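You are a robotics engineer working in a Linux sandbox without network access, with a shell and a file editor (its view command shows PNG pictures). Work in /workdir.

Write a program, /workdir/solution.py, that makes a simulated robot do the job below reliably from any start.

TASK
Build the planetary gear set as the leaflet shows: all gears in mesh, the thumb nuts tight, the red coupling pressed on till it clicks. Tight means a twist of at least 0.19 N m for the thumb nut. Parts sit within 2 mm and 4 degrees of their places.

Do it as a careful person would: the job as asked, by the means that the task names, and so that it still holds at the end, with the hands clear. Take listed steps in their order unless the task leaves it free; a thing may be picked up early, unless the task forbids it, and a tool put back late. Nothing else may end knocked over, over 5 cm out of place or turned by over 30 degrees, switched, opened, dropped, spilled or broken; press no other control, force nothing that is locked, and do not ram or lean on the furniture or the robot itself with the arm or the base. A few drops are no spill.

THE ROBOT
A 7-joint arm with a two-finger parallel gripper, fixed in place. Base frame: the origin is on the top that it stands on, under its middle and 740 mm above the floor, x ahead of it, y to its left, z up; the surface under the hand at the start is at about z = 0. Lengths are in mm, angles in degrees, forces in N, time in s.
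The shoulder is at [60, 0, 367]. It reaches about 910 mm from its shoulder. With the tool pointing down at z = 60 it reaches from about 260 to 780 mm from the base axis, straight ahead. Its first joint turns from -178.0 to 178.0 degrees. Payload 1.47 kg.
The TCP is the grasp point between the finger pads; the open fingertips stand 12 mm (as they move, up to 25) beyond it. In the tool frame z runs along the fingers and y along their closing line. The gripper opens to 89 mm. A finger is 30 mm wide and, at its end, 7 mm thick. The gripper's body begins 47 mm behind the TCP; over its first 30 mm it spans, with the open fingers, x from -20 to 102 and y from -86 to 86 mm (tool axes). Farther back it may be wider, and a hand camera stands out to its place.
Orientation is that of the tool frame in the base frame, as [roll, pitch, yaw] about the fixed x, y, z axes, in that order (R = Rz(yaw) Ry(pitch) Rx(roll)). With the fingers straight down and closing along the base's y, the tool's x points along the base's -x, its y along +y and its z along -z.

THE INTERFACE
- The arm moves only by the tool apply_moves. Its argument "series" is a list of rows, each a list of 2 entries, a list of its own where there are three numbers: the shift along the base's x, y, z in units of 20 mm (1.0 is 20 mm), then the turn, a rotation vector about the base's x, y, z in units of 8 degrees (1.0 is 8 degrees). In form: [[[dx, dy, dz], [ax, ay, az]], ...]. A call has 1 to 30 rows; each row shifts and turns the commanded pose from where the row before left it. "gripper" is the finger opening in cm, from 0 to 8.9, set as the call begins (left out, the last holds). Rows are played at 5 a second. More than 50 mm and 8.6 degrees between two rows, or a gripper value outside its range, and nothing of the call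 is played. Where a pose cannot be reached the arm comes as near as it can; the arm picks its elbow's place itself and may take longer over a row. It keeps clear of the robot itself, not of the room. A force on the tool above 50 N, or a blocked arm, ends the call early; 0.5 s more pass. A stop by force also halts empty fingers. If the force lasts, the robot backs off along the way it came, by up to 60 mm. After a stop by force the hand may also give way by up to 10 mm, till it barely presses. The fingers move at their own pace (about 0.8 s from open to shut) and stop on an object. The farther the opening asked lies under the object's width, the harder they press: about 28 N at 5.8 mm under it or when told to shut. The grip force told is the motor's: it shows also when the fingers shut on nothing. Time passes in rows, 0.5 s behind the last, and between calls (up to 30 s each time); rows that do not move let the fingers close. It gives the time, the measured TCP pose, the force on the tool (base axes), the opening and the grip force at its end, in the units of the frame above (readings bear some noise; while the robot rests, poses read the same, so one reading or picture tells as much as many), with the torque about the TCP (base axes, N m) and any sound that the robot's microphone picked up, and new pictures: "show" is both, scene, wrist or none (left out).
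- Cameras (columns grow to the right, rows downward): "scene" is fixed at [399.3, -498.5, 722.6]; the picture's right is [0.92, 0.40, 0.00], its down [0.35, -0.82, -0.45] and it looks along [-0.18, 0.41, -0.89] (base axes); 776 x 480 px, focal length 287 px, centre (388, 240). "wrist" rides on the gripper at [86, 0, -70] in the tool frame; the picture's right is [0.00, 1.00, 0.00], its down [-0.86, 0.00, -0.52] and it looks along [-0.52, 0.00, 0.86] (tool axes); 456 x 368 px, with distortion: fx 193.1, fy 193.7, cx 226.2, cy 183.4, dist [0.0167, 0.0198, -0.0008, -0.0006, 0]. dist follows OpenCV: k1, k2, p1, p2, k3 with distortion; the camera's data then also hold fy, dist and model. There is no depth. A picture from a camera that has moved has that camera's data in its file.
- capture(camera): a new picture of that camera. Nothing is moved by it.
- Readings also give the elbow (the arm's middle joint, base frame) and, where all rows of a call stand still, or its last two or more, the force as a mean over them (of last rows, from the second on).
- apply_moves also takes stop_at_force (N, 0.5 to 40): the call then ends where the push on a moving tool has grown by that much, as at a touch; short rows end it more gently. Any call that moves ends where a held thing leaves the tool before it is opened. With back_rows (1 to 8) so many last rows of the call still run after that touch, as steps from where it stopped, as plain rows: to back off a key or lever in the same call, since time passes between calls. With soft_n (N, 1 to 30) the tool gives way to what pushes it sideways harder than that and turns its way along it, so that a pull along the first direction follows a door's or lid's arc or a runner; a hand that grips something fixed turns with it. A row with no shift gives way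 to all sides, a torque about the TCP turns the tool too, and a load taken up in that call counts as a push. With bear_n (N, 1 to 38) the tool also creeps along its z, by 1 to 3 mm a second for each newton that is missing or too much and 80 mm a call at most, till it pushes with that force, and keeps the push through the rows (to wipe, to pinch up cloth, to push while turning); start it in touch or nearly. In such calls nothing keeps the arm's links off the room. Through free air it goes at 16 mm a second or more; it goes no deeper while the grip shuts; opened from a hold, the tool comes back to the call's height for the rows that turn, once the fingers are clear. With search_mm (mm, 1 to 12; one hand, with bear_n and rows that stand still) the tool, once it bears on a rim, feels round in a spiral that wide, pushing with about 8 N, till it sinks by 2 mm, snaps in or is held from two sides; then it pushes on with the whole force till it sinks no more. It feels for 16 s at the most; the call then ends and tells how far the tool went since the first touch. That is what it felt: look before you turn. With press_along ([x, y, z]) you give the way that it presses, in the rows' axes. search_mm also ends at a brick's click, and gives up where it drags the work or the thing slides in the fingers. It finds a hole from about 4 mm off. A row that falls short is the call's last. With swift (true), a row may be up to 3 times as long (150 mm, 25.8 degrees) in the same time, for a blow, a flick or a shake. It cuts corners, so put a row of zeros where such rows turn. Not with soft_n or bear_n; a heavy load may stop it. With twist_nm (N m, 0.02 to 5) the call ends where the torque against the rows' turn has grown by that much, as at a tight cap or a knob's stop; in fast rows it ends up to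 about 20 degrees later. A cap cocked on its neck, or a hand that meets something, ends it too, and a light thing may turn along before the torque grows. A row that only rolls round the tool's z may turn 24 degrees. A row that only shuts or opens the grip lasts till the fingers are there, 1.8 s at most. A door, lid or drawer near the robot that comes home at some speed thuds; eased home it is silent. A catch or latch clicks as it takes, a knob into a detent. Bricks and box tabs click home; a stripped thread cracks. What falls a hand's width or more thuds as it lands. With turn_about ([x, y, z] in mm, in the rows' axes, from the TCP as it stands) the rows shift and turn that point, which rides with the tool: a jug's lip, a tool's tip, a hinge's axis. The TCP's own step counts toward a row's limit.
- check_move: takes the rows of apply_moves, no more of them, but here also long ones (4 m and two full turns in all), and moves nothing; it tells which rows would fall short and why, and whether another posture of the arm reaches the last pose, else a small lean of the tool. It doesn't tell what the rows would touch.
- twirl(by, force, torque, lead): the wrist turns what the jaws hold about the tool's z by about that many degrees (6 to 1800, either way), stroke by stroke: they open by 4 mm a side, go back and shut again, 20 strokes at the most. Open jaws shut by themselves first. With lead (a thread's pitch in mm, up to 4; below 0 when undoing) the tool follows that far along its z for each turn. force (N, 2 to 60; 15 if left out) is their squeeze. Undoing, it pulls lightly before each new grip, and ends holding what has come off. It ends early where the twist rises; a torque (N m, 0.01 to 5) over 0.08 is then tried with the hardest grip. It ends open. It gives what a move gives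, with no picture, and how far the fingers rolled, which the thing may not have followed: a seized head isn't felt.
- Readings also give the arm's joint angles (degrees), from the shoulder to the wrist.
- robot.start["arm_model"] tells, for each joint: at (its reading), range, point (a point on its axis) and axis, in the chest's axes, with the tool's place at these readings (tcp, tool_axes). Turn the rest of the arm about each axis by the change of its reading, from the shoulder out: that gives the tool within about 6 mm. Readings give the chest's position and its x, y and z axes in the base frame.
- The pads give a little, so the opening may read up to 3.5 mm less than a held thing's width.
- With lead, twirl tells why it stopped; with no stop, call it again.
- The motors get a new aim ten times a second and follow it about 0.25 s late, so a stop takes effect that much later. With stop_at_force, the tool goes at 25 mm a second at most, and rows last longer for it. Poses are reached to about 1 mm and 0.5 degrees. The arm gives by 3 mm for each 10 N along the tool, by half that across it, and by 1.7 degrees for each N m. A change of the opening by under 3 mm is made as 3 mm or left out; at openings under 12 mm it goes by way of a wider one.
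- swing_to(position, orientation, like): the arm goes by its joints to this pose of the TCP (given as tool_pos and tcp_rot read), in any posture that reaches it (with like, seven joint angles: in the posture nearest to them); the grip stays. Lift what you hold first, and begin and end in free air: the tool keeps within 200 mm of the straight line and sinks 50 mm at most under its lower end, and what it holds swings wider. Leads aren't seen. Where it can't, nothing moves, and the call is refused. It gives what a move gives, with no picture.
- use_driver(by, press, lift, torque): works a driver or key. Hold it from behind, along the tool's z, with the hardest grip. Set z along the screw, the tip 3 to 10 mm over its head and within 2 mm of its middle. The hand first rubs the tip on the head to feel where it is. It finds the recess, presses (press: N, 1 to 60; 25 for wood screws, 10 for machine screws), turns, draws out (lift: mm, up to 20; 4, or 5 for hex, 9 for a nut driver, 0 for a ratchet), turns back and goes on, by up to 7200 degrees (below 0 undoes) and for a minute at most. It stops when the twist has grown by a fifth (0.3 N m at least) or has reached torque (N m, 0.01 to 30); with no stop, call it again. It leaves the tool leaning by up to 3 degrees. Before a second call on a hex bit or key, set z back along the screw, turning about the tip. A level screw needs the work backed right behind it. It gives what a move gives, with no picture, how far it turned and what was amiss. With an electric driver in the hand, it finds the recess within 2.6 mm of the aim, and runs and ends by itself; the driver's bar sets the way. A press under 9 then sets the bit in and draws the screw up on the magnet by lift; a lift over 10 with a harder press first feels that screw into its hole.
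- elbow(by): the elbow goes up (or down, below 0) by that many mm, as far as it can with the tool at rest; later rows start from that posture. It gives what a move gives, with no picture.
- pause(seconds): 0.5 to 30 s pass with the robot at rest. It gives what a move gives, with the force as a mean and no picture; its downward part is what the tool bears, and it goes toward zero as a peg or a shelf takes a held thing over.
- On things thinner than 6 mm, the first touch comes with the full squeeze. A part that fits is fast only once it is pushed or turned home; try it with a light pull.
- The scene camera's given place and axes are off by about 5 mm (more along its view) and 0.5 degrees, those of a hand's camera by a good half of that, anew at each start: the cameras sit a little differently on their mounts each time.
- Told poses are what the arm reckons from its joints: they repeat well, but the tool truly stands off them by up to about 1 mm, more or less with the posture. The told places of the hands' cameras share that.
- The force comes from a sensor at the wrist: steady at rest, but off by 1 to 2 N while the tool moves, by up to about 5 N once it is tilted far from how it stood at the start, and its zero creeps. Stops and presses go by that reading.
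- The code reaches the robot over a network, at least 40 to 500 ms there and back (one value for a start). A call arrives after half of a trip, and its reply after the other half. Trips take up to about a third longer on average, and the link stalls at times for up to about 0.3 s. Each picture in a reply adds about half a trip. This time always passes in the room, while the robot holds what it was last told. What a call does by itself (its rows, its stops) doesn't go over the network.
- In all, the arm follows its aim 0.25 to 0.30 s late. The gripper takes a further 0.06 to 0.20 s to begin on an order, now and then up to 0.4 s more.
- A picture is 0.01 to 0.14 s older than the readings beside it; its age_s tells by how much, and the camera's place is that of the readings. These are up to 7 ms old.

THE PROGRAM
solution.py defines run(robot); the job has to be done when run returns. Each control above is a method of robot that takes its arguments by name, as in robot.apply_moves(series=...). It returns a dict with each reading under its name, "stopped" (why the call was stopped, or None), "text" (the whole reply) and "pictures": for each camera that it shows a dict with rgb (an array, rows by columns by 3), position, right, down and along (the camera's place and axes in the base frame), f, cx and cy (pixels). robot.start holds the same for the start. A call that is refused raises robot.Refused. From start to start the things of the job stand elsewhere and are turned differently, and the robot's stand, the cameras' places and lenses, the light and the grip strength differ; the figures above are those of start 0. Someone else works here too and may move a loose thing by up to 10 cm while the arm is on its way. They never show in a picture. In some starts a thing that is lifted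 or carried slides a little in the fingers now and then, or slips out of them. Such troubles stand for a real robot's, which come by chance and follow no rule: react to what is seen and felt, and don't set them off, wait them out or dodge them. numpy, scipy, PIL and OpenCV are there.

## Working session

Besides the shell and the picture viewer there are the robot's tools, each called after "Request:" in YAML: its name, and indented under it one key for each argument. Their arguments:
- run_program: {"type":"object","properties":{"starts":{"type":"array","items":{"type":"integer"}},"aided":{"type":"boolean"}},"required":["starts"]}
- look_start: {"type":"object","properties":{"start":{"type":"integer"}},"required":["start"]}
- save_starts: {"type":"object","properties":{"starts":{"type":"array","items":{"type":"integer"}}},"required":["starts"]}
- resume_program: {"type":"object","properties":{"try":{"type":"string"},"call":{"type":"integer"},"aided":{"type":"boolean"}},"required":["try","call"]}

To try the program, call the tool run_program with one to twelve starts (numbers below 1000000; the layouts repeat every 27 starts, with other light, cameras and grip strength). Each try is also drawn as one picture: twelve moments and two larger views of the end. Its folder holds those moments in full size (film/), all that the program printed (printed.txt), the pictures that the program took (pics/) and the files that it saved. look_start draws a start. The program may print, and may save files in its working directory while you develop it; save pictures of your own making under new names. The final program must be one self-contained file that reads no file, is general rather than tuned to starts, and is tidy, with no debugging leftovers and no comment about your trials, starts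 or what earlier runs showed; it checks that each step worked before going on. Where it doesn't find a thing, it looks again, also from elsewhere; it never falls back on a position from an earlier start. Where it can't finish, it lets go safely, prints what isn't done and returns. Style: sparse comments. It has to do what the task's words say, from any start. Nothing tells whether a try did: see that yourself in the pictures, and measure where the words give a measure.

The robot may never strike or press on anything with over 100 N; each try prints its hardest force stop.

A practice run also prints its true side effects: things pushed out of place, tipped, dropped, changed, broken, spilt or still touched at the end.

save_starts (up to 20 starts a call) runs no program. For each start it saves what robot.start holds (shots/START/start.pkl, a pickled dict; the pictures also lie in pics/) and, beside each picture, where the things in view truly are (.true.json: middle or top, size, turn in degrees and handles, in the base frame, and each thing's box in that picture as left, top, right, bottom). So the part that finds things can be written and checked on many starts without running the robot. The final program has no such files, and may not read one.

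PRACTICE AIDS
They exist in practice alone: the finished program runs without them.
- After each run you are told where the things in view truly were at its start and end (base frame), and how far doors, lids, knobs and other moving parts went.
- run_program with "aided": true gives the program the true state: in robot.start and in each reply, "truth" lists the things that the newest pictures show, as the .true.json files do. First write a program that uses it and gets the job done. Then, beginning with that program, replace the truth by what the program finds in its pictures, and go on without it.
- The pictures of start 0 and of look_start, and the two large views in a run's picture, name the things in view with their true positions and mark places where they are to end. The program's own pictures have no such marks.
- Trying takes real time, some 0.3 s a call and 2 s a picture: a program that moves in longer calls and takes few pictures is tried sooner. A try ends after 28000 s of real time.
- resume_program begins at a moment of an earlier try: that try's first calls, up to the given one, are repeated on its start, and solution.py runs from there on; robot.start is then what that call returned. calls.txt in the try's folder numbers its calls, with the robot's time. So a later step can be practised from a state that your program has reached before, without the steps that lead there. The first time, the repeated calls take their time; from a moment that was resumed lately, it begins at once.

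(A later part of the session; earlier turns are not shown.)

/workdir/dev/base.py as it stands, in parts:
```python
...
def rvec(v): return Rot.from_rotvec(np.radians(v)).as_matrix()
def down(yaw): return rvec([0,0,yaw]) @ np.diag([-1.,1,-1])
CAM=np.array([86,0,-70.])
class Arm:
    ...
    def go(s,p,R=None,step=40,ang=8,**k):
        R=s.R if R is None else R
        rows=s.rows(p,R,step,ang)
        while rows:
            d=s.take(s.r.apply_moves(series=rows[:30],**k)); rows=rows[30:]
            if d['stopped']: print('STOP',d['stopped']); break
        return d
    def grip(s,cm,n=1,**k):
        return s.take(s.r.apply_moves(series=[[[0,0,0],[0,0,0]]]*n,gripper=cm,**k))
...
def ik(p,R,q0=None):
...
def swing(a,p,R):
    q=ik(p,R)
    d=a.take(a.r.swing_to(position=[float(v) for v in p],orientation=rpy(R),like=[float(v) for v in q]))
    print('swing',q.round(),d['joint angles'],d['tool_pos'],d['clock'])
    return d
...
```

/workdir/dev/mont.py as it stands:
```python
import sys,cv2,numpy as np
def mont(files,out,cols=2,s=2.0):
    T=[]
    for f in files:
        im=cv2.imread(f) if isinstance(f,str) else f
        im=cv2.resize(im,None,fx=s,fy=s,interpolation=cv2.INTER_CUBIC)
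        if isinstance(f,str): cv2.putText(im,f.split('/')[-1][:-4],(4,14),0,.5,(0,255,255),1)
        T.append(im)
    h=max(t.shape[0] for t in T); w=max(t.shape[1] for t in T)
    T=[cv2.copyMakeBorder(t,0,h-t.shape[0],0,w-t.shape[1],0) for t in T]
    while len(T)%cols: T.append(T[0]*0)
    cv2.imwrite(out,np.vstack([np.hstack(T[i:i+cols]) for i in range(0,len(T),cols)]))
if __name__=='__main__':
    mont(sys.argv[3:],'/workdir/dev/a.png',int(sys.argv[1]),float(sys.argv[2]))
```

```bash
cd /workdir; ls runs/005_start0/pics/*.png; python3 - <<'E'
import cv2,glob,sys
sys.path.insert(0,'dev')
from mont import mont
F=sorted(glob.glob('runs/005_start0/pics/*_wrist.png'))[1:]
I=[cv2.rotate(cv2.imread(f)[:300],cv2.ROTATE_180) for f in F]
mont(I[:4],'dev/a.png',2,2.1); mont(I[4:10],'dev/b.png',2,2.1)
E
```

```text
runs/005_start0/pics/000_scene.png
runs/005_start0/pics/000_wrist.png
runs/005_start0/pics/004_wrist.png
runs/005_start0/pics/006_wrist.png
runs/005_start0/pics/007_wrist.png
runs/005_start0/pics/009_wrist.png
runs/005_start0/pics/010_wrist.png
runs/005_start0/pics/012_wrist.png
runs/005_start0/pics/013_wrist.png
runs/005_start0/pics/015_wrist.png
runs/005_start0/pics/016_wrist.png
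runs/005_start0/pics/018_wrist.png
```

View /workdir/dev/a.png

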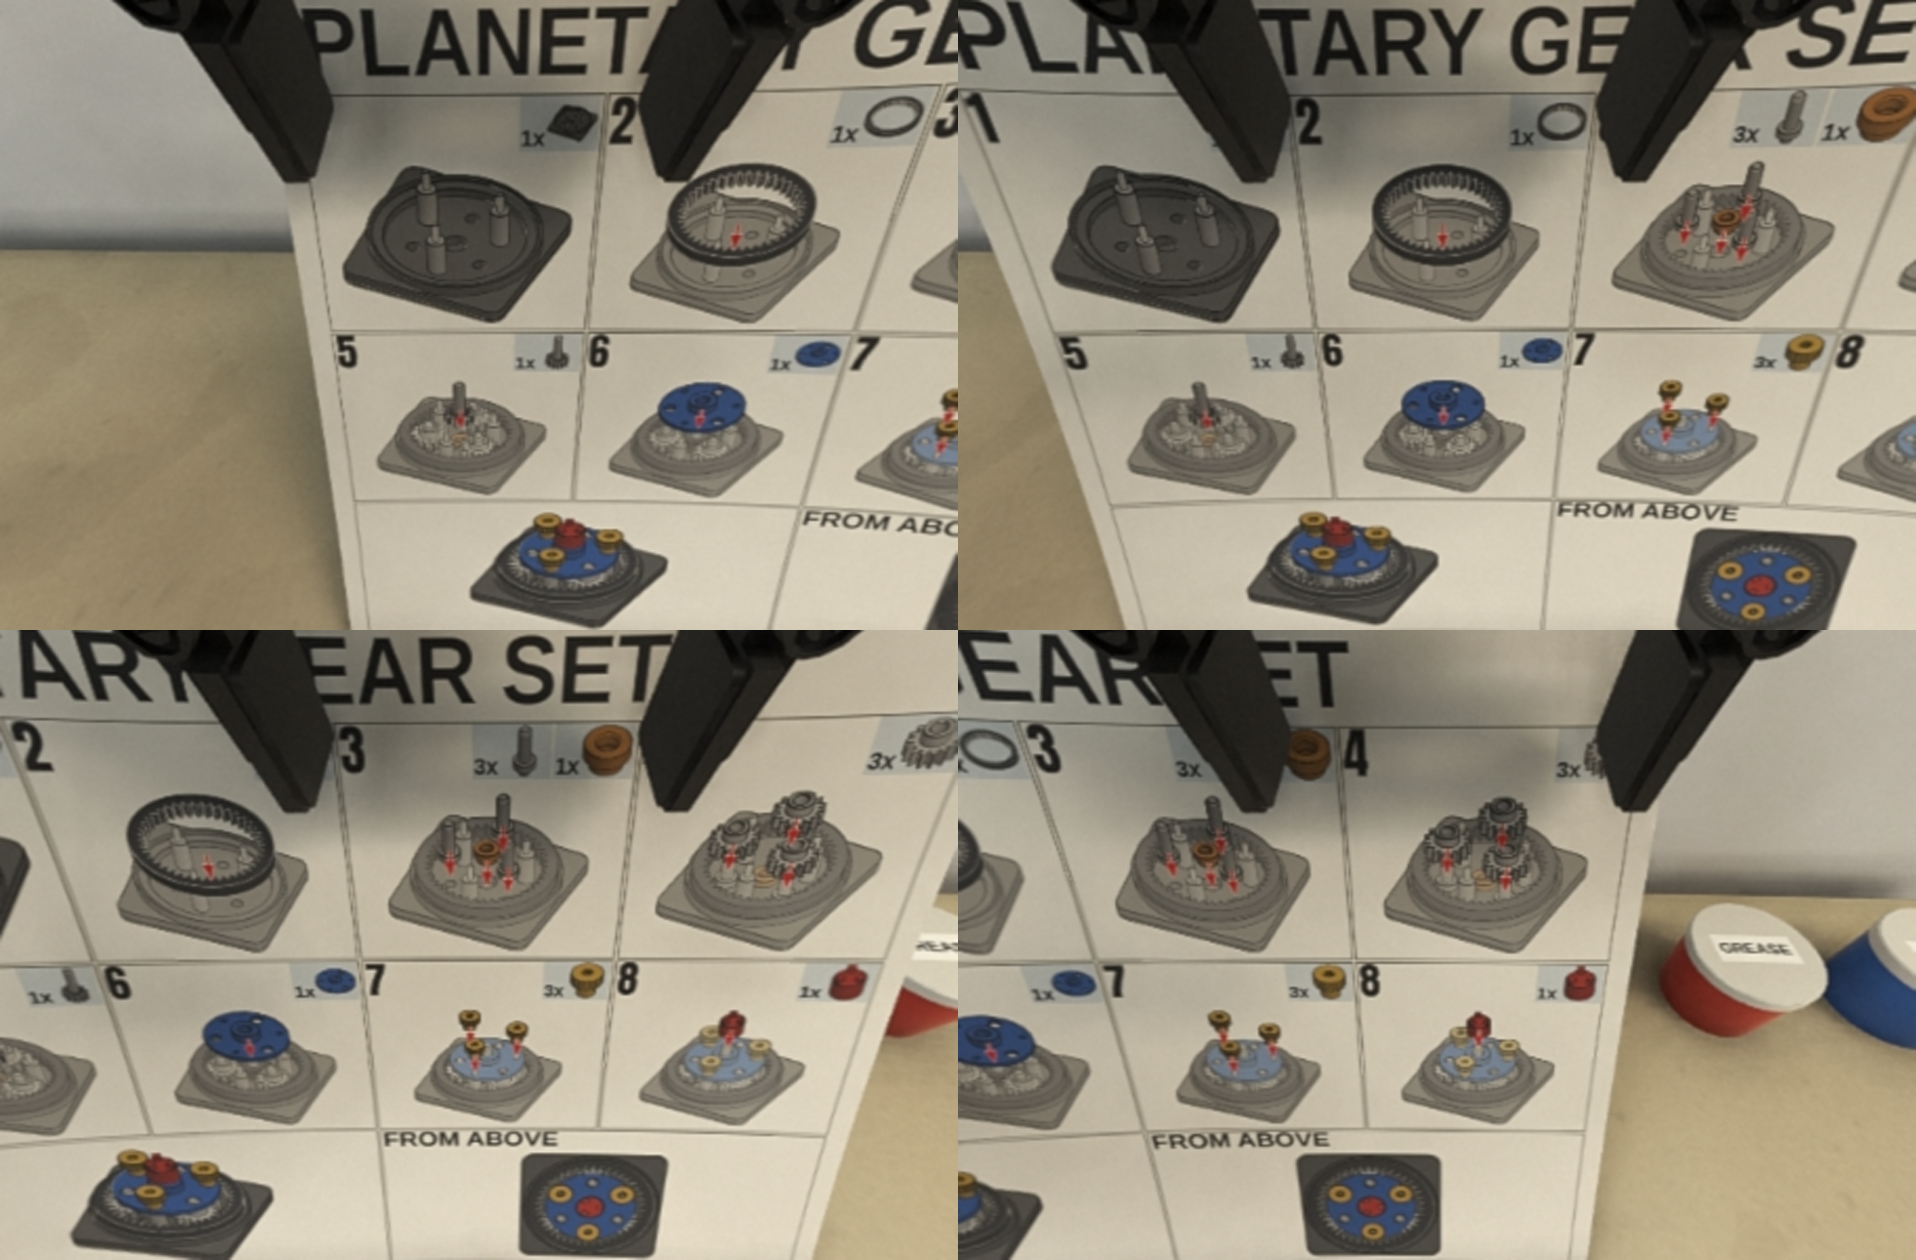

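View /workdir/dev/b.png

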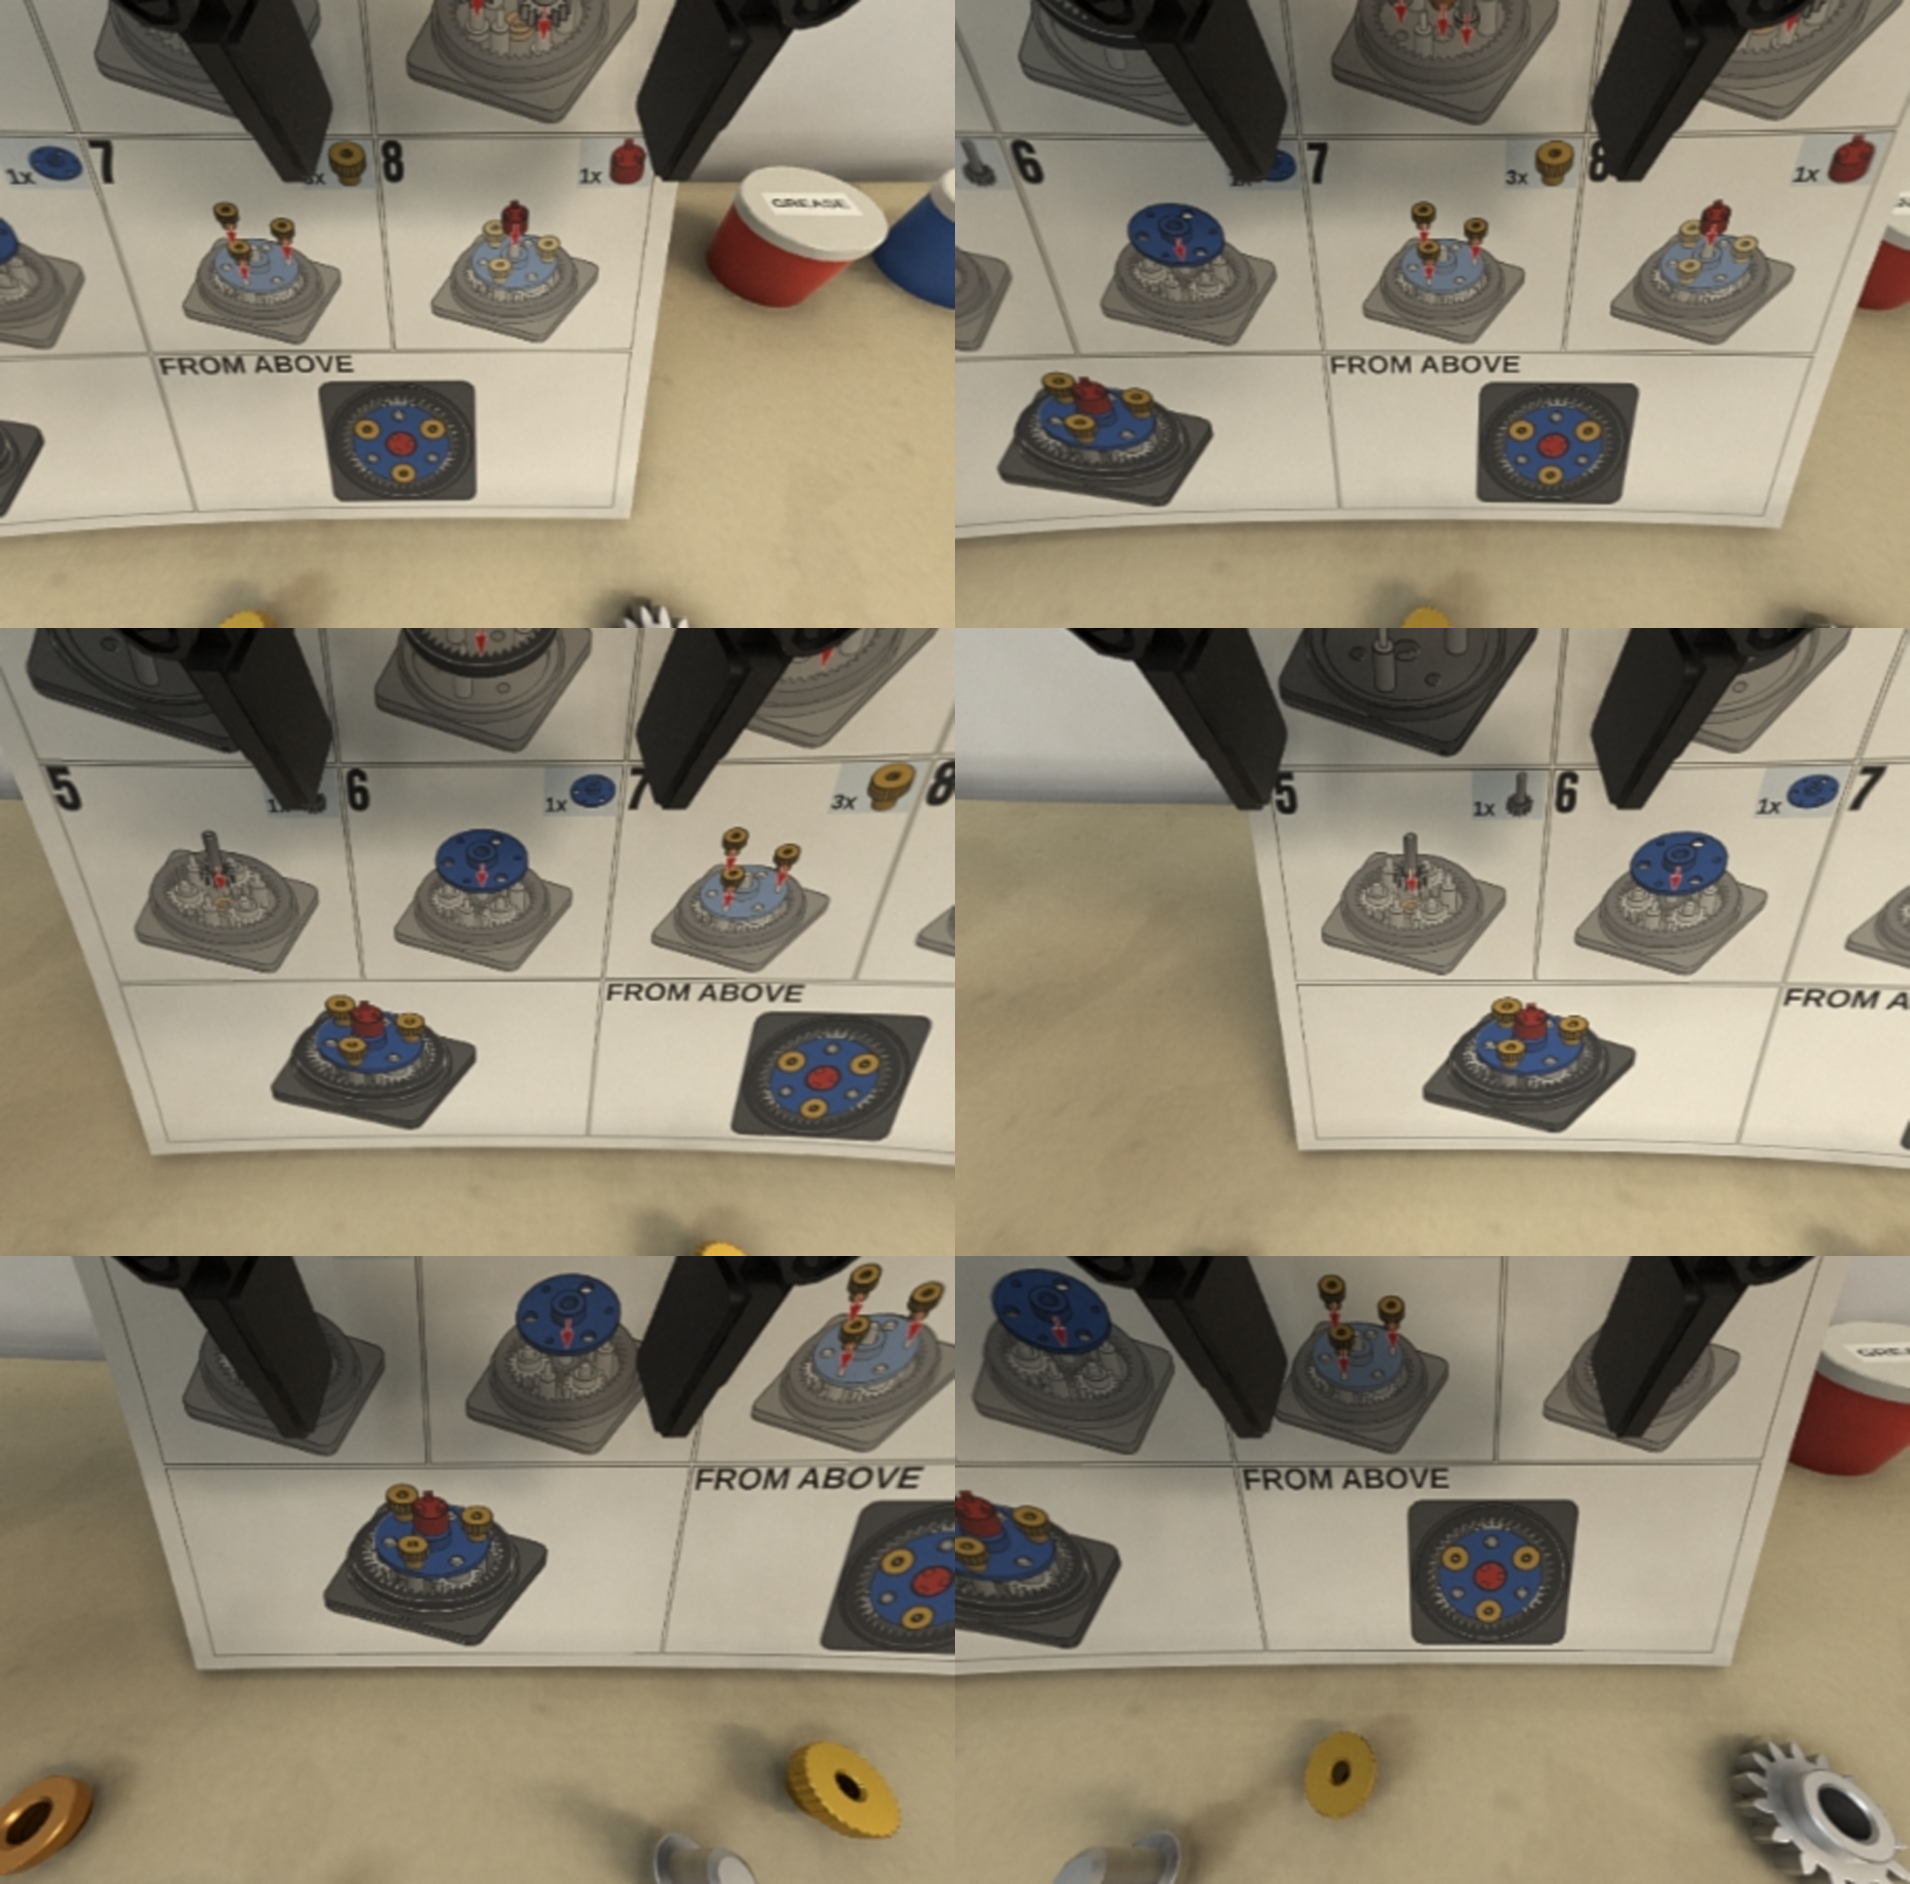

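```bash
cd /workdir; cat > dev/e1.py <<'E'
def run(robot):
    a=Arm(robot)
    things=robot.start['truth']
    c=np.array([400,-307,0.])
    a.go([c[0],c[1],330],down(0))
    swing(a,[c[0],c[1],300],down(140))
    out=[]
    def view(name,tgt,yaw,tilt,z,up=0):
        t=np.array([np.sin(np.radians(yaw)),-np.cos(np.radians(yaw)),0])
        R=rvec(t*tilt)@down(yaw)
        al=rvec(-t*up)@R@np.array([-.5174,0,.8558])
        cz=z+(R@CAM)[2]
        p=tgt-al*(cz-tgt[2])/-al[2]-R@CAM
        a.go([a.p[0],a.p[1],max(a.p[2],120)]); a.go([p[0],p[1],120],R)
        d=a.go(p,R,step=20); d=a.grip(8.9,2,show='wrist')
        print(name,p.round(),d['tool_pos'],d['joint angles'],d['stopped'])
        out.append((name,tgt,d['pictures']['wrist']))
    for name,pos,yaw in [('coupling',(300,-186,13),140),('bush',(380,-81,7),150),('pin',(412,-170,25),110),('nut',(284,-408,12),110),('planet',(438,-539,12),150),('ring',(137,-266,7),90),('cover',(209,-25,9),180),('sun',(597,-561,25),30),('carrier',(400,-307,25),140)]:
        pos=np.array(pos,float)
        hi={'pin':70,'sun':90,'carrier':85,'cover':60}.get(name,50)
        view(name,pos,yaw,0,hi,31)
        view(name,pos,yaw,0,hi,0)
        if name not in('cover',): view(name,pos,yaw,25,hi+10,0)
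    pickle.dump(out,open('views.pkl','wb'))
E
cat dev/base.py dev/e1.py > solution.py
```

```text
(no output)
```

Request:
run_program:
  starts: [0]

```text
start 0: the program crashed; ended at 0 s after 0 calls; force stops 0; side effects: none; picture: runs/006_start0/film.png
truly, at the start (base frame, mm): planet carrier middle [400.0, -307.0, 32.0], turned -45.0 degrees; ring gear middle [137.0, -266.0, 7.0], turned -155.0 degrees; planet pin middle [412.0, -170.0, 25.0], turned -94.0 degrees; planet gear middle [529.0, -375.0, 12.0], turned 95.0 degrees; planet pin middle [325.0, -470.0, 25.0], turned 173.0 degrees; planet gear middle [438.0, -539.0, 12.0], turned 48.0 degrees; planet pin middle [526.0, -245.0, 25.0], turned 109.0 degrees; planet gear middle [700.0, -389.0, 12.0], turned -36.0 degrees; bronze bush middle [380.0, -81.0, 7.0], turned -143.0 degrees; sun gear middle [597.0, -561.0, 35.0], turned 164.0 degrees; carrier cover middle [209.0, -25.0, 9.0], turned 113.0 degrees; thumb nut middle [585.0, -269.0, 12.0], turned 15.0 degrees; thumb nut middle [284.0, -408.0, 12.0], turned 174.0 degrees; thumb nut middle [394.0, -501.0, 12.0], turned -53.0 degrees; drive coupling middle [300.0, -186.0, 13.0], turned -171.0 degrees; leaflet middle [650.0, -138.0, 133.0], turned -44.0 degrees
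truly, at the end (base frame, mm): planet carrier middle [400.0, -307.0, 32.0], turned -45.0 degrees; ring gear middle [137.0, -266.0, 7.0], turned -155.0 degrees; planet pin middle [412.0, -170.0, 25.0], turned -94.0 degrees; planet gear middle [529.0, -375.0, 12.0], turned 95.0 degrees; planet pin middle [325.0, -470.0, 25.0], turned 173.0 degrees; planet gear middle [438.0, -539.0, 12.0], turned 48.0 degrees; planet pin middle [526.0, -245.0, 25.0], turned 109.0 degrees; planet gear middle [700.0, -389.0, 12.0], turned -36.0 degrees; bronze bush middle [380.0, -81.0, 7.0], turned -143.0 degrees; sun gear middle [597.0, -561.0, 35.0], turned 164.0 degrees; carrier cover middle [209.0, -25.0, 9.0], turned 113.0 degrees; thumb nut middle [585.0, -269.0, 12.0], turned 15.0 degrees; thumb nut middle [284.0, -408.0, 12.0], turned 174.0 degrees; thumb nut middle [394.0, -501.0, 12.0], turned -53.0 degrees; drive coupling middle [300.0, -186.0, 13.0], turned -171.0 degrees; leaflet middle [650.0, -138.0, 133.0], turned -44.0 degrees
Traceback (most recent call last):
  File "solution.py", line 68, in run
    things=robot.start['truth']
           ~~~~~~~~~~~^^^^^^^^^
KeyError: 'truth'
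```

Request:
run_program:
  starts: [0]
  aided: true

```text
start 0: the program ran to its end; ended at 163 s after 106 calls; force stops 0; side effects: none; picture: runs/007_start0/film.png
truly, at the start (base frame, mm): planet carrier middle [400.0, -307.0, 32.0], turned -45.0 degrees; ring gear middle [137.0, -266.0, 7.0], turned -155.0 degrees; planet pin middle [412.0, -170.0, 25.0], turned -94.0 degrees; planet gear middle [529.0, -375.0, 12.0], turned 95.0 degrees; planet pin middle [325.0, -470.0, 25.0], turned 173.0 degrees; planet gear middle [438.0, -539.0, 12.0], turned 48.0 degrees; planet pin middle [526.0, -245.0, 25.0], turned 109.0 degrees; planet gear middle [700.0, -389.0, 12.0], turned -36.0 degrees; bronze bush middle [380.0, -81.0, 7.0], turned -143.0 degrees; sun gear middle [597.0, -561.0, 35.0], turned 164.0 degrees; carrier cover middle [209.0, -25.0, 9.0], turned 113.0 degrees; thumb nut middle [585.0, -269.0, 12.0], turned 15.0 degrees; thumb nut middle [284.0, -408.0, 12.0], turned 174.0 degrees; thumb nut middle [394.0, -501.0, 12.0], turned -53.0 degrees; drive coupling middle [300.0, -186.0, 13.0], turned -171.0 degrees; leaflet middle [650.0, -138.0, 133.0], turned -44.0 degrees
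truly, at the end (base frame, mm): planet carrier middle [400.0, -307.0, 32.0], turned -45.0 degrees; ring gear middle [137.0, -266.0, 7.0], turned -155.0 degrees; planet pin middle [412.0, -170.0, 25.0], turned -94.0 degrees; planet gear middle [529.0, -375.0, 12.0], turned 95.0 degrees; planet pin middle [325.0, -470.0, 25.0], turned 173.0 degrees; planet gear middle [438.0, -539.0, 12.0], turned 48.0 degrees; planet pin middle [526.0, -245.0, 25.0], turned 109.0 degrees; planet gear middle [700.0, -389.0, 12.0], turned -36.0 degrees; bronze bush middle [380.0, -81.0, 7.0], turned -143.0 degrees; sun gear middle [597.0, -561.0, 35.0], turned 164.0 degrees; carrier cover middle [209.0, -25.0, 9.0], turned 113.0 degrees; thumb nut middle [284.0, -408.0, 12.0], turned 174.0 degrees; thumb nut middle [394.0, -501.0, 12.0], turned -53.0 degrees; drive coupling middle [300.0, -186.0, 13.0], turned -171.0 degrees; leaflet middle [650.0, -138.0, 133.0], turned -44.0 degrees
2, 10.1, 3.0, 176.0, 3.2, -5.9, 1.0] None
coupling [ 284. -172.   50.] [282.8, -172.2, 49.7] [-39.0, 14.3, 0.0, 165.0, -5.0, 0.5, 5.9] None
coupling [ 302. -188.   60.] [303.0, -187.8, 60.1] [-42.0, 22.7, 3.6, 139.2, -1.1, 43.0, 2.4] None
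bush [306. -38.  50.] [306.3, -38.7, 50.1] [-13.5, 12.4, -3.4, 169.6, -26.9, -2.1, 40.2] None
bush [365. -72.  50.] [365.1, -71.3, 50.2] [-31.6, 17.6, 10.9, 157.5, -31.2, 6.1, 40.0] None
bush [390. -87.  60.] [389.9, -86.6, 60.6] [-46.7, 29.8, 27.5, 132.1, -11.9, 46.8, 20.9] None
pin [383. -89.  70.] [382.0, -90.1, 69.9] [-40.9, 15.0, 19.8, 154.8, -23.9, 12.3, 72.1] None
pin [ 406. -155.   70.] [406.3, -154.9, 70.1] [-46.1, 19.7, 18.1, 146.1, -21.6, 16.4, 61.5] None
pin [ 417. -184.   80.] [417.5, -184.0, 79.8] [-60.7, 31.7, 26.8, 124.0, 0.4, 48.0, 34.9] None
nut [ 255. -327.   50.] [255.1, -328.2, 49.7] [-72.7, 23.4, 9.9, 145.3, -18.9, 12.1, 24.9] None
nut [ 277. -389.   50.] [277.3, -388.8, 50.8] [-74.7, 29.8, 11.8, 132.0, -17.5, 19.7, 22.0] None
nut [ 286. -412.   60.] [285.9, -412.9, 60.0] [-76.1, 44.5, 15.4, 100.1, -8.8, 61.9, 13.3] None
planet [ 364. -496.   50.] [363.0, -495.7, 49.7] [-76.7, 48.1, 20.0, 99.0, -24.5, 37.0, -13.3] None
planet [ 420. -529.   50.] [420.9, -527.7, 50.0] [-70.5, 57.5, 20.0, 80.4, -23.9, 46.1, -12.5] None
planet [ 442. -541.   60.] [435.0, -535.6, 118.5] [-54.8, 81.7, 15.0, 18.5, -20.8, 96.7, -19.8] None
ring [ 137. -180.   50.] [136.5, -180.8, 50.4] [-52.4, 10.6, -25.2, 178.3, -31.7, -8.9, 44.1] None
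ring [ 137. -248.   50.] [136.7, -248.5, 49.8] [-37.8, 16.1, -18.8, 162.6, 65.9, 5.5, -31.8] None
ring [ 137. -278.   60.] [136.5, -278.4, 60.1] [-15.7, 40.1, -56.9, 139.6, 48.9, 57.4, -25.0] None
cover [123. -25.  60.] [128.2, -120.0, 119.8] [-18.0, -64.8, -75.8, 181.0, -69.0, 72.1, 13.8] None
cover [196. -25.  60.] [128.1, -120.0, 119.8] [-18.0, -64.8, -75.8, 181.0, -69.0, 72.1, 13.8] None
sun [ 671. -518.   90.] [607.5, -471.3, 120.2] [131.1, -84.5, -128.7, 20.4, -50.2, 82.8, 103.2] None
sun [ 601. -559.   90.] [606.5, -473.6, 119.0] [129.7, -83.4, -130.0, 23.3, -49.1, 81.5, 104.2] None
sun [ 558. -583.  100.] [587.7, -507.4, 117.9] [128.7, -81.9, -154.7, 22.1, -16.8, 76.0, 97.7] None
carrier [ 334. -252.   85.] [333.8, -250.8, 84.1] [73.9, -29.3, -124.5, 144.7, -55.1, 29.1, 36.9] None
carrier [ 394. -302.   85.] [394.0, -302.0, 86.1] [83.7, -38.8, -128.3, 128.8, -53.8, 37.7, 35.3] None
carrier [ 429. -331.   95.] [428.7, -330.9, 94.5] [101.6, -56.4, -131.6, 91.4, -38.0, 78.2, 22.3] None
```

```bash
cd /workdir; ls runs/007_start0; cat runs/007_start0/printed.txt | cut -c1-200
```

```text
calls.txt
film
film.png
pics
printed.txt
solution.py
views.pkl
swing [-42.  -1.   0. 122.  -0.  58.  -2.] [-35.4, -0.6, -6.5, 122.2, -0.4, 58.4, -1.9] [400.4, -306.8, 300.3] 8.2
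coupling [ 234. -131.   50.] [234.7, -131.7, 50.4] [-39.2, 10.1, 3.0, 176.0, 3.2, -5.9, 1.0] None
coupling [ 284. -172.   50.] [282.8, -172.2, 49.7] [-39.0, 14.3, 0.0, 165.0, -5.0, 0.5, 5.9] None
coupling [ 302. -188.   60.] [303.0, -187.8, 60.1] [-42.0, 22.7, 3.6, 139.2, -1.1, 43.0, 2.4] None
bush [306. -38.  50.] [306.3, -38.7, 50.1] [-13.5, 12.4, -3.4, 169.6, -26.9, -2.1, 40.2] None
bush [365. -72.  50.] [365.1, -71.3, 50.2] [-31.6, 17.6, 10.9, 157.5, -31.2, 6.1, 40.0] None
bush [390. -87.  60.] [389.9, -86.6, 60.6] [-46.7, 29.8, 27.5, 132.1, -11.9, 46.8, 20.9] None
pin [383. -89.  70.] [382.0, -90.1, 69.9] [-40.9, 15.0, 19.8, 154.8, -23.9, 12.3, 72.1] None
pin [ 406. -155.   70.] [406.3, -154.9, 70.1] [-46.1, 19.7, 18.1, 146.1, -21.6, 16.4, 61.5] None
pin [ 417. -184.   80.] [417.5, -184.0, 79.8] [-60.7, 31.7, 26.8, 124.0, 0.4, 48.0, 34.9] None
nut [ 255. -327.   50.] [255.1, -328.2, 49.7] [-72.7, 23.4, 9.9, 145.3, -18.9, 12.1, 24.9] None
nut [ 277. -389.   50.] [277.3, -388.8, 50.8] [-74.7, 29.8, 11.8, 132.0, -17.5, 19.7, 22.0] None
nut [ 286. -412.   60.] [285.9, -412.9, 60.0] [-76.1, 44.5, 15.4, 100.1, -8.8, 61.9, 13.3] None
planet [ 364. -496.   50.] [363.0, -495.7, 49.7] [-76.7, 48.1, 20.0, 99.0, -24.5, 37.0, -13.3] None
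planet [ 420. -529.   50.] [420.9, -527.7, 50.0] [-70.5, 57.5, 20.0, 80.4, -23.9, 46.1, -12.5] None
planet [ 442. -541.   60.] [435.0, -535.6, 118.5] [-54.8, 81.7, 15.0, 18.5, -20.8, 96.7, -19.8] None
ring [ 137. -180.   50.] [136.5, -180.8, 50.4] [-52.4, 10.6, -25.2, 178.3, -31.7, -8.9, 44.1] None
ring [ 137. -248.   50.] [136.7, -248.5, 49.8] [-37.8, 16.1, -18.8, 162.6, 65.9, 5.5, -31.8] None
ring [ 137. -278.   60.] [136.5, -278.4, 60.1] [-15.7, 40.1, -56.9, 139.6, 48.9, 57.4, -25.0] None
cover [123. -25.  60.] [128.2, -120.0, 119.8] [-18.0, -64.8, -75.8, 181.0, -69.0, 72.1, 13.8] None
cover [196. -25.  60.] [128.1, -120.0, 119.8] [-18.0, -64.8, -75.8, 181.0, -69.0, 72.1, 13.8] None
sun [ 671. -518.   90.] [607.5, -471.3, 120.2] [131.1, -84.5, -128.7, 20.4, -50.2, 82.8, 103.2] None
sun [ 601. -559.   90.] [606.5, -473.6, 119.0] [129.7, -83.4, -130.0, 23.3, -49.1, 81.5, 104.2] None
sun [ 558. -583.  100.] [587.7, -507.4, 117.9] [128.7, -81.9, -154.7, 22.1, -16.8, 76.0, 97.7] None
carrier [ 334. -252.   85.] [333.8, -250.8, 84.1] [73.9, -29.3, -124.5, 144.7, -55.1, 29.1, 36.9] None
carrier [ 394. -302.   85.] [394.0, -302.0, 86.1] [83.7, -38.8, -128.3, 128.8, -53.8, 37.7, 35.3] None
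carrier [ 429. -331.   95.] [428.7, -330.9, 94.5] [101.6, -56.4, -131.6, 91.4, -38.0, 78.2, 22.3] None
```

```bash
cd /workdir; cat > dev/cam.py <<'E'
import numpy as np,cv2,pickle
class Cam:
    def __init__(s,d):
        s.img=d['rgb']; s.pos=np.array(d['position'],float)
        M=np.array([d['right'],d['down'],d['along']],float); u,_,v=np.linalg.svd(M); s.M=u@v
        s.fx=d['f']; s.fy=d.get('fy',d['f']); s.cx=d['cx']; s.cy=d['cy']; s.dist=np.array(d.get('dist',[0]*5),float)
    def px(s,P):
        Q=(np.asarray(P,float)-s.pos)@s.M.T; z=np.maximum(Q[...,2],1e-3); x=Q[...,0]/z; y=Q[...,1]/z
        k1,k2,p1,p2,k3=s.dist; r=x*x+y*y; g=1+r*(k1+r*(k2+r*k3))
        return np.stack([s.fx*(x*g+2*p1*x*y+p2*(r+2*x*x))+s.cx,s.fy*(y*g+p1*(r+2*y*y)+2*p2*x*y)+s.cy],-1)
    def plan(s,c,half,res,z):
        g=np.arange(-half,half+1e-6,res); X,Y=np.meshgrid(g+c[0],-g+c[1]); u=s.px(np.stack([X,Y,0*X+z],-1)).astype('f4')
        return cv2.remap(s.img,u[...,0],u[...,1],cv2.INTER_CUBIC)
    def aimed(s,t,half,res):
        """virtual camera aimed at t, upright"""
        al=t-s.pos; al/=np.linalg.norm(al); r=np.cross(al,[0,0,1.]); r/=np.linalg.norm(r); dn=np.cross(al,r)
        g=np.arange(-half,half+1e-6,res); X,Y=np.meshgrid(g,g); u=s.px(t+X[...,None]*r+Y[...,None]*dn).astype('f4')
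        return cv2.remap(s.img,u[...,0],u[...,1],cv2.INTER_CUBIC)
E
python3 - <<'E'
import sys; sys.path.insert(0,'dev')
from cam import *; from mont import mont
V=pickle.load(open('runs/007_start0/views.pkl','rb'))
T=[]
for n,t,p in V[:15]:
    c=Cam(p); im=c.aimed(t,30,.19)[...,::-1].copy(); al=t-c.pos
    cv2.putText(im,'%s el%.0f d%.0f'%(n,np.degrees(np.arctan2(-al[2],np.hypot(*al[:2]))),np.linalg.norm(al)),(4,14),0,.5,(0,255,255),1); T.append(im)
T=[T[i*3+j] for j in range(3) for i in range(5)]
mont(T,'dev/a.png',5,1)
T=[Cam(V[i][2]).aimed(V[i][1],80,.25)[...,::-1].copy() for i in (15,16,17,23,24,25)]
mont(T,'dev/b.png',3,1)
E
```

```text
(no output)
```

View /workdir/dev/a.png

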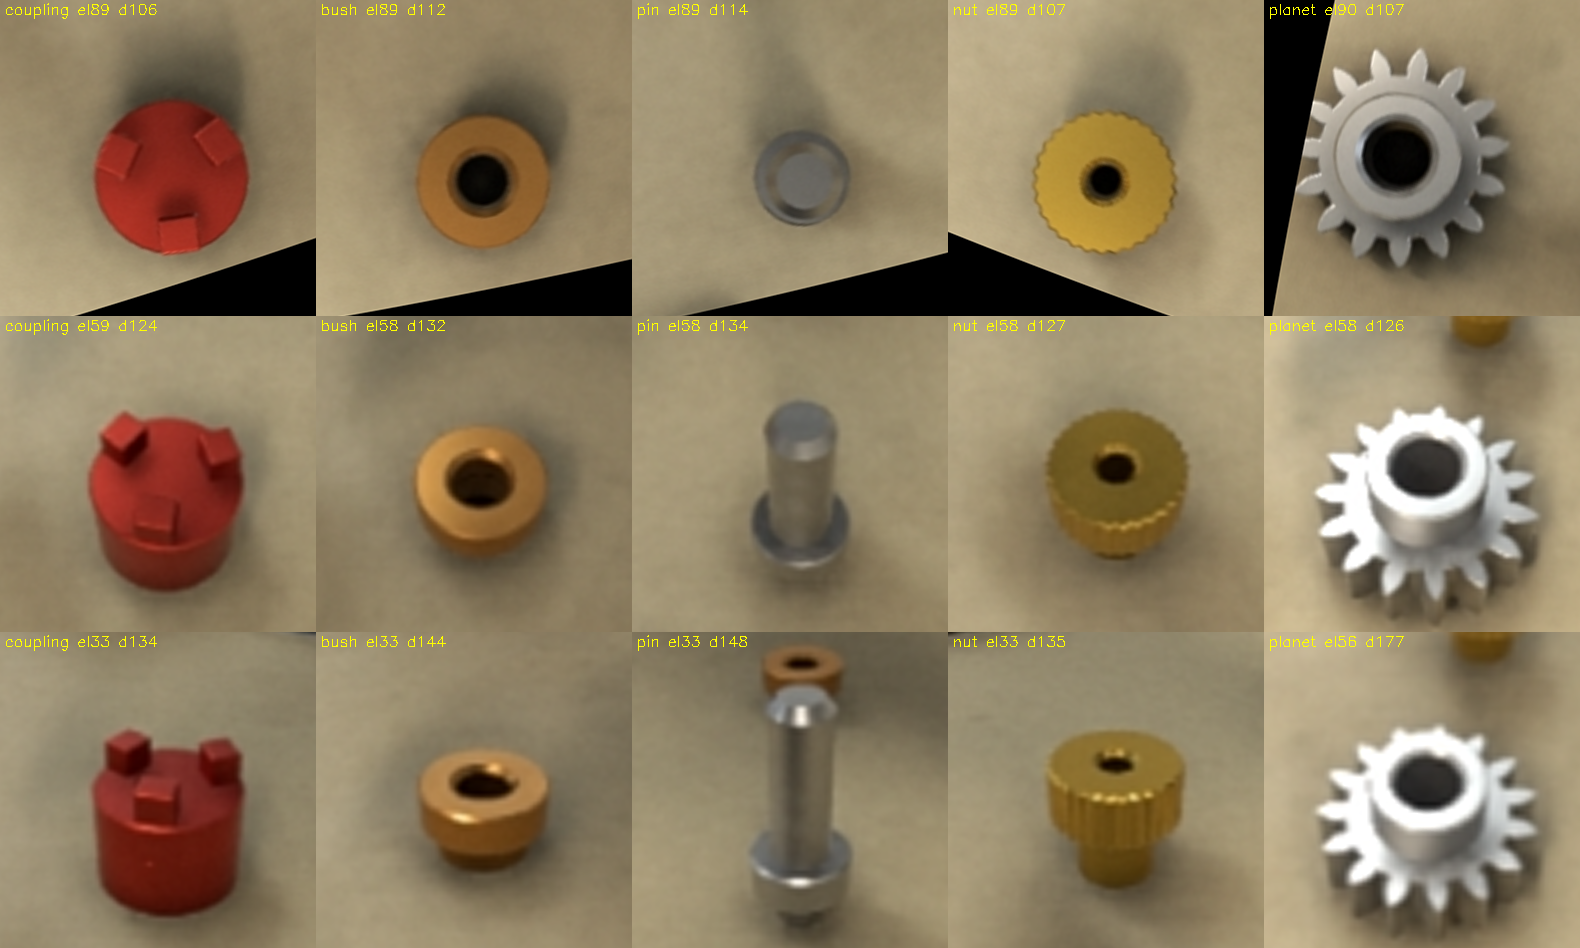

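View /workdir/dev/b.png

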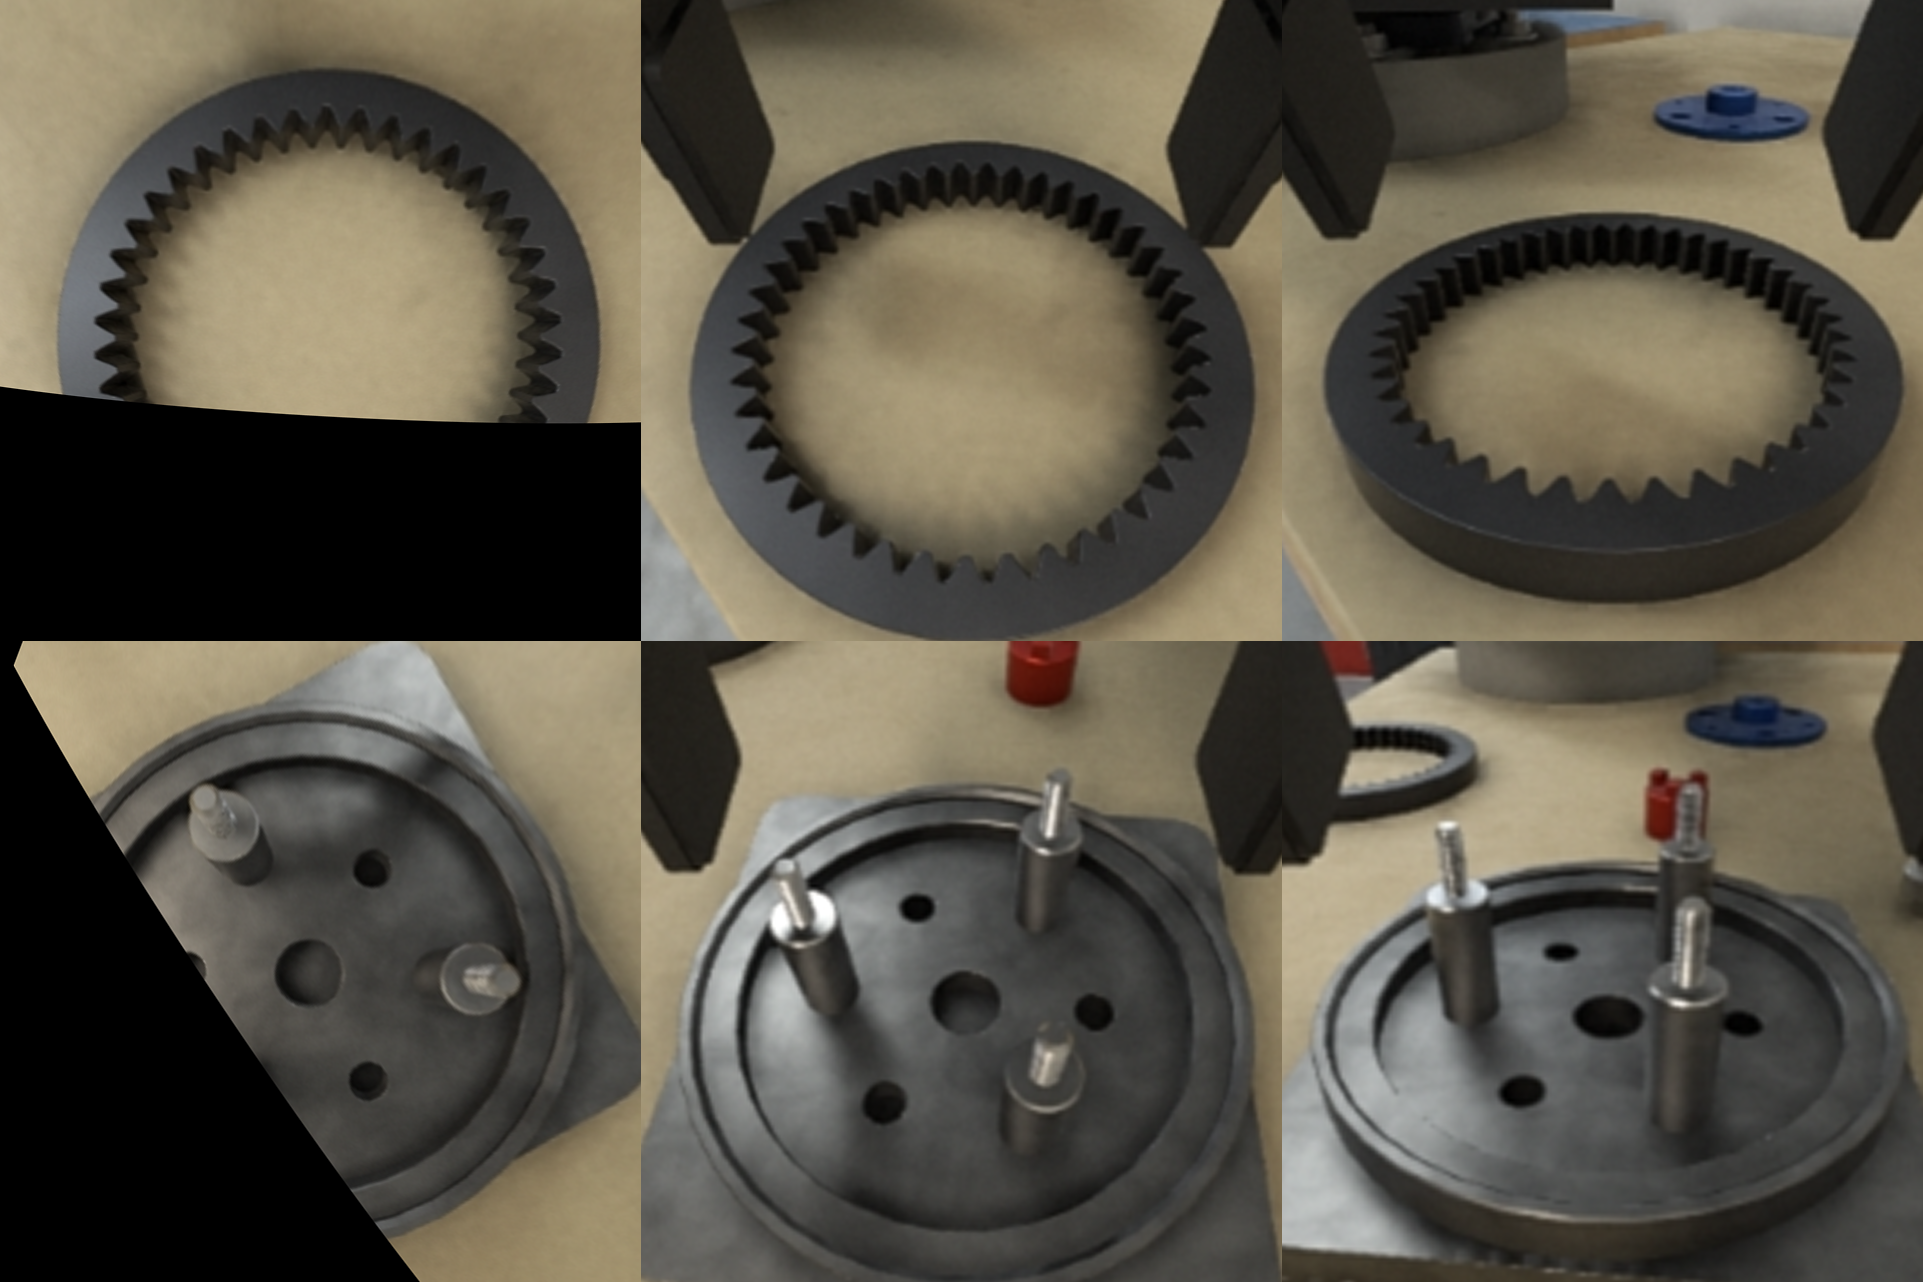

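```bash
cd /workdir; cat > dev/e1.py <<'E'
def run(robot):
    a=Arm(robot)
    things=robot.start['truth']
    c=np.array([418,328,0.])
    a.go([c[0],c[1],300],down(0))
    swing(a,[c[0],c[1],300],down(220))
    out=[]
    def view(name,tgt,yaw,tilt,z,up=0):
        t=np.array([np.sin(np.radians(yaw)),-np.cos(np.radians(yaw)),0])
        R=rvec(t*tilt)@down(yaw)
        al=rvec(-t*up)@R@np.array([-.5174,0,.8558])
        cz=z+(R@CAM)[2]
        p=tgt-al*(cz-tgt[2])/-al[2]-R@CAM
        if ik(p,R) is None: print('no ik',name); return
        a.go([a.p[0],a.p[1],max(a.p[2],120)]); a.go([p[0],p[1],120],R)
        d=a.go(p,R,step=20); d=a.grip(8.9,2,show='wrist')
        print(name,p.round(),d['tool_pos'],d['joint angles'],d['stopped'])
        out.append((name,tgt,d['pictures']['wrist']))
    pos=np.array([509,450,13.])
    view('sun',pos,220,0,60,25); view('sun',pos,220,0,60,0);view('sun',pos,170,0,60,0);view('sun',pos,290,0,60,0);view('sun',pos,330,0,60,0)
    pos=np.array([418,328,25.])
    for y in (350,290,230,170,110): view('carrier',pos,y,0,90,0)
    view('carrier',pos,170,0,150,20); view('carrier',pos,170,25,100,0);  view('carrier',pos,220,35,90,0); view('carrier',pos,290,25,100,0)
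    pos=np.array([159,244,9.])
    view('cover',pos,230,0,60,15);view('cover',pos,200,0,60,0);view('cover',pos,200,30,60,0)
    pickle.dump(out,open('views.pkl','wb'))
E
cat dev/base.py dev/e1.py > solution.py
```

```text
(no output)
```

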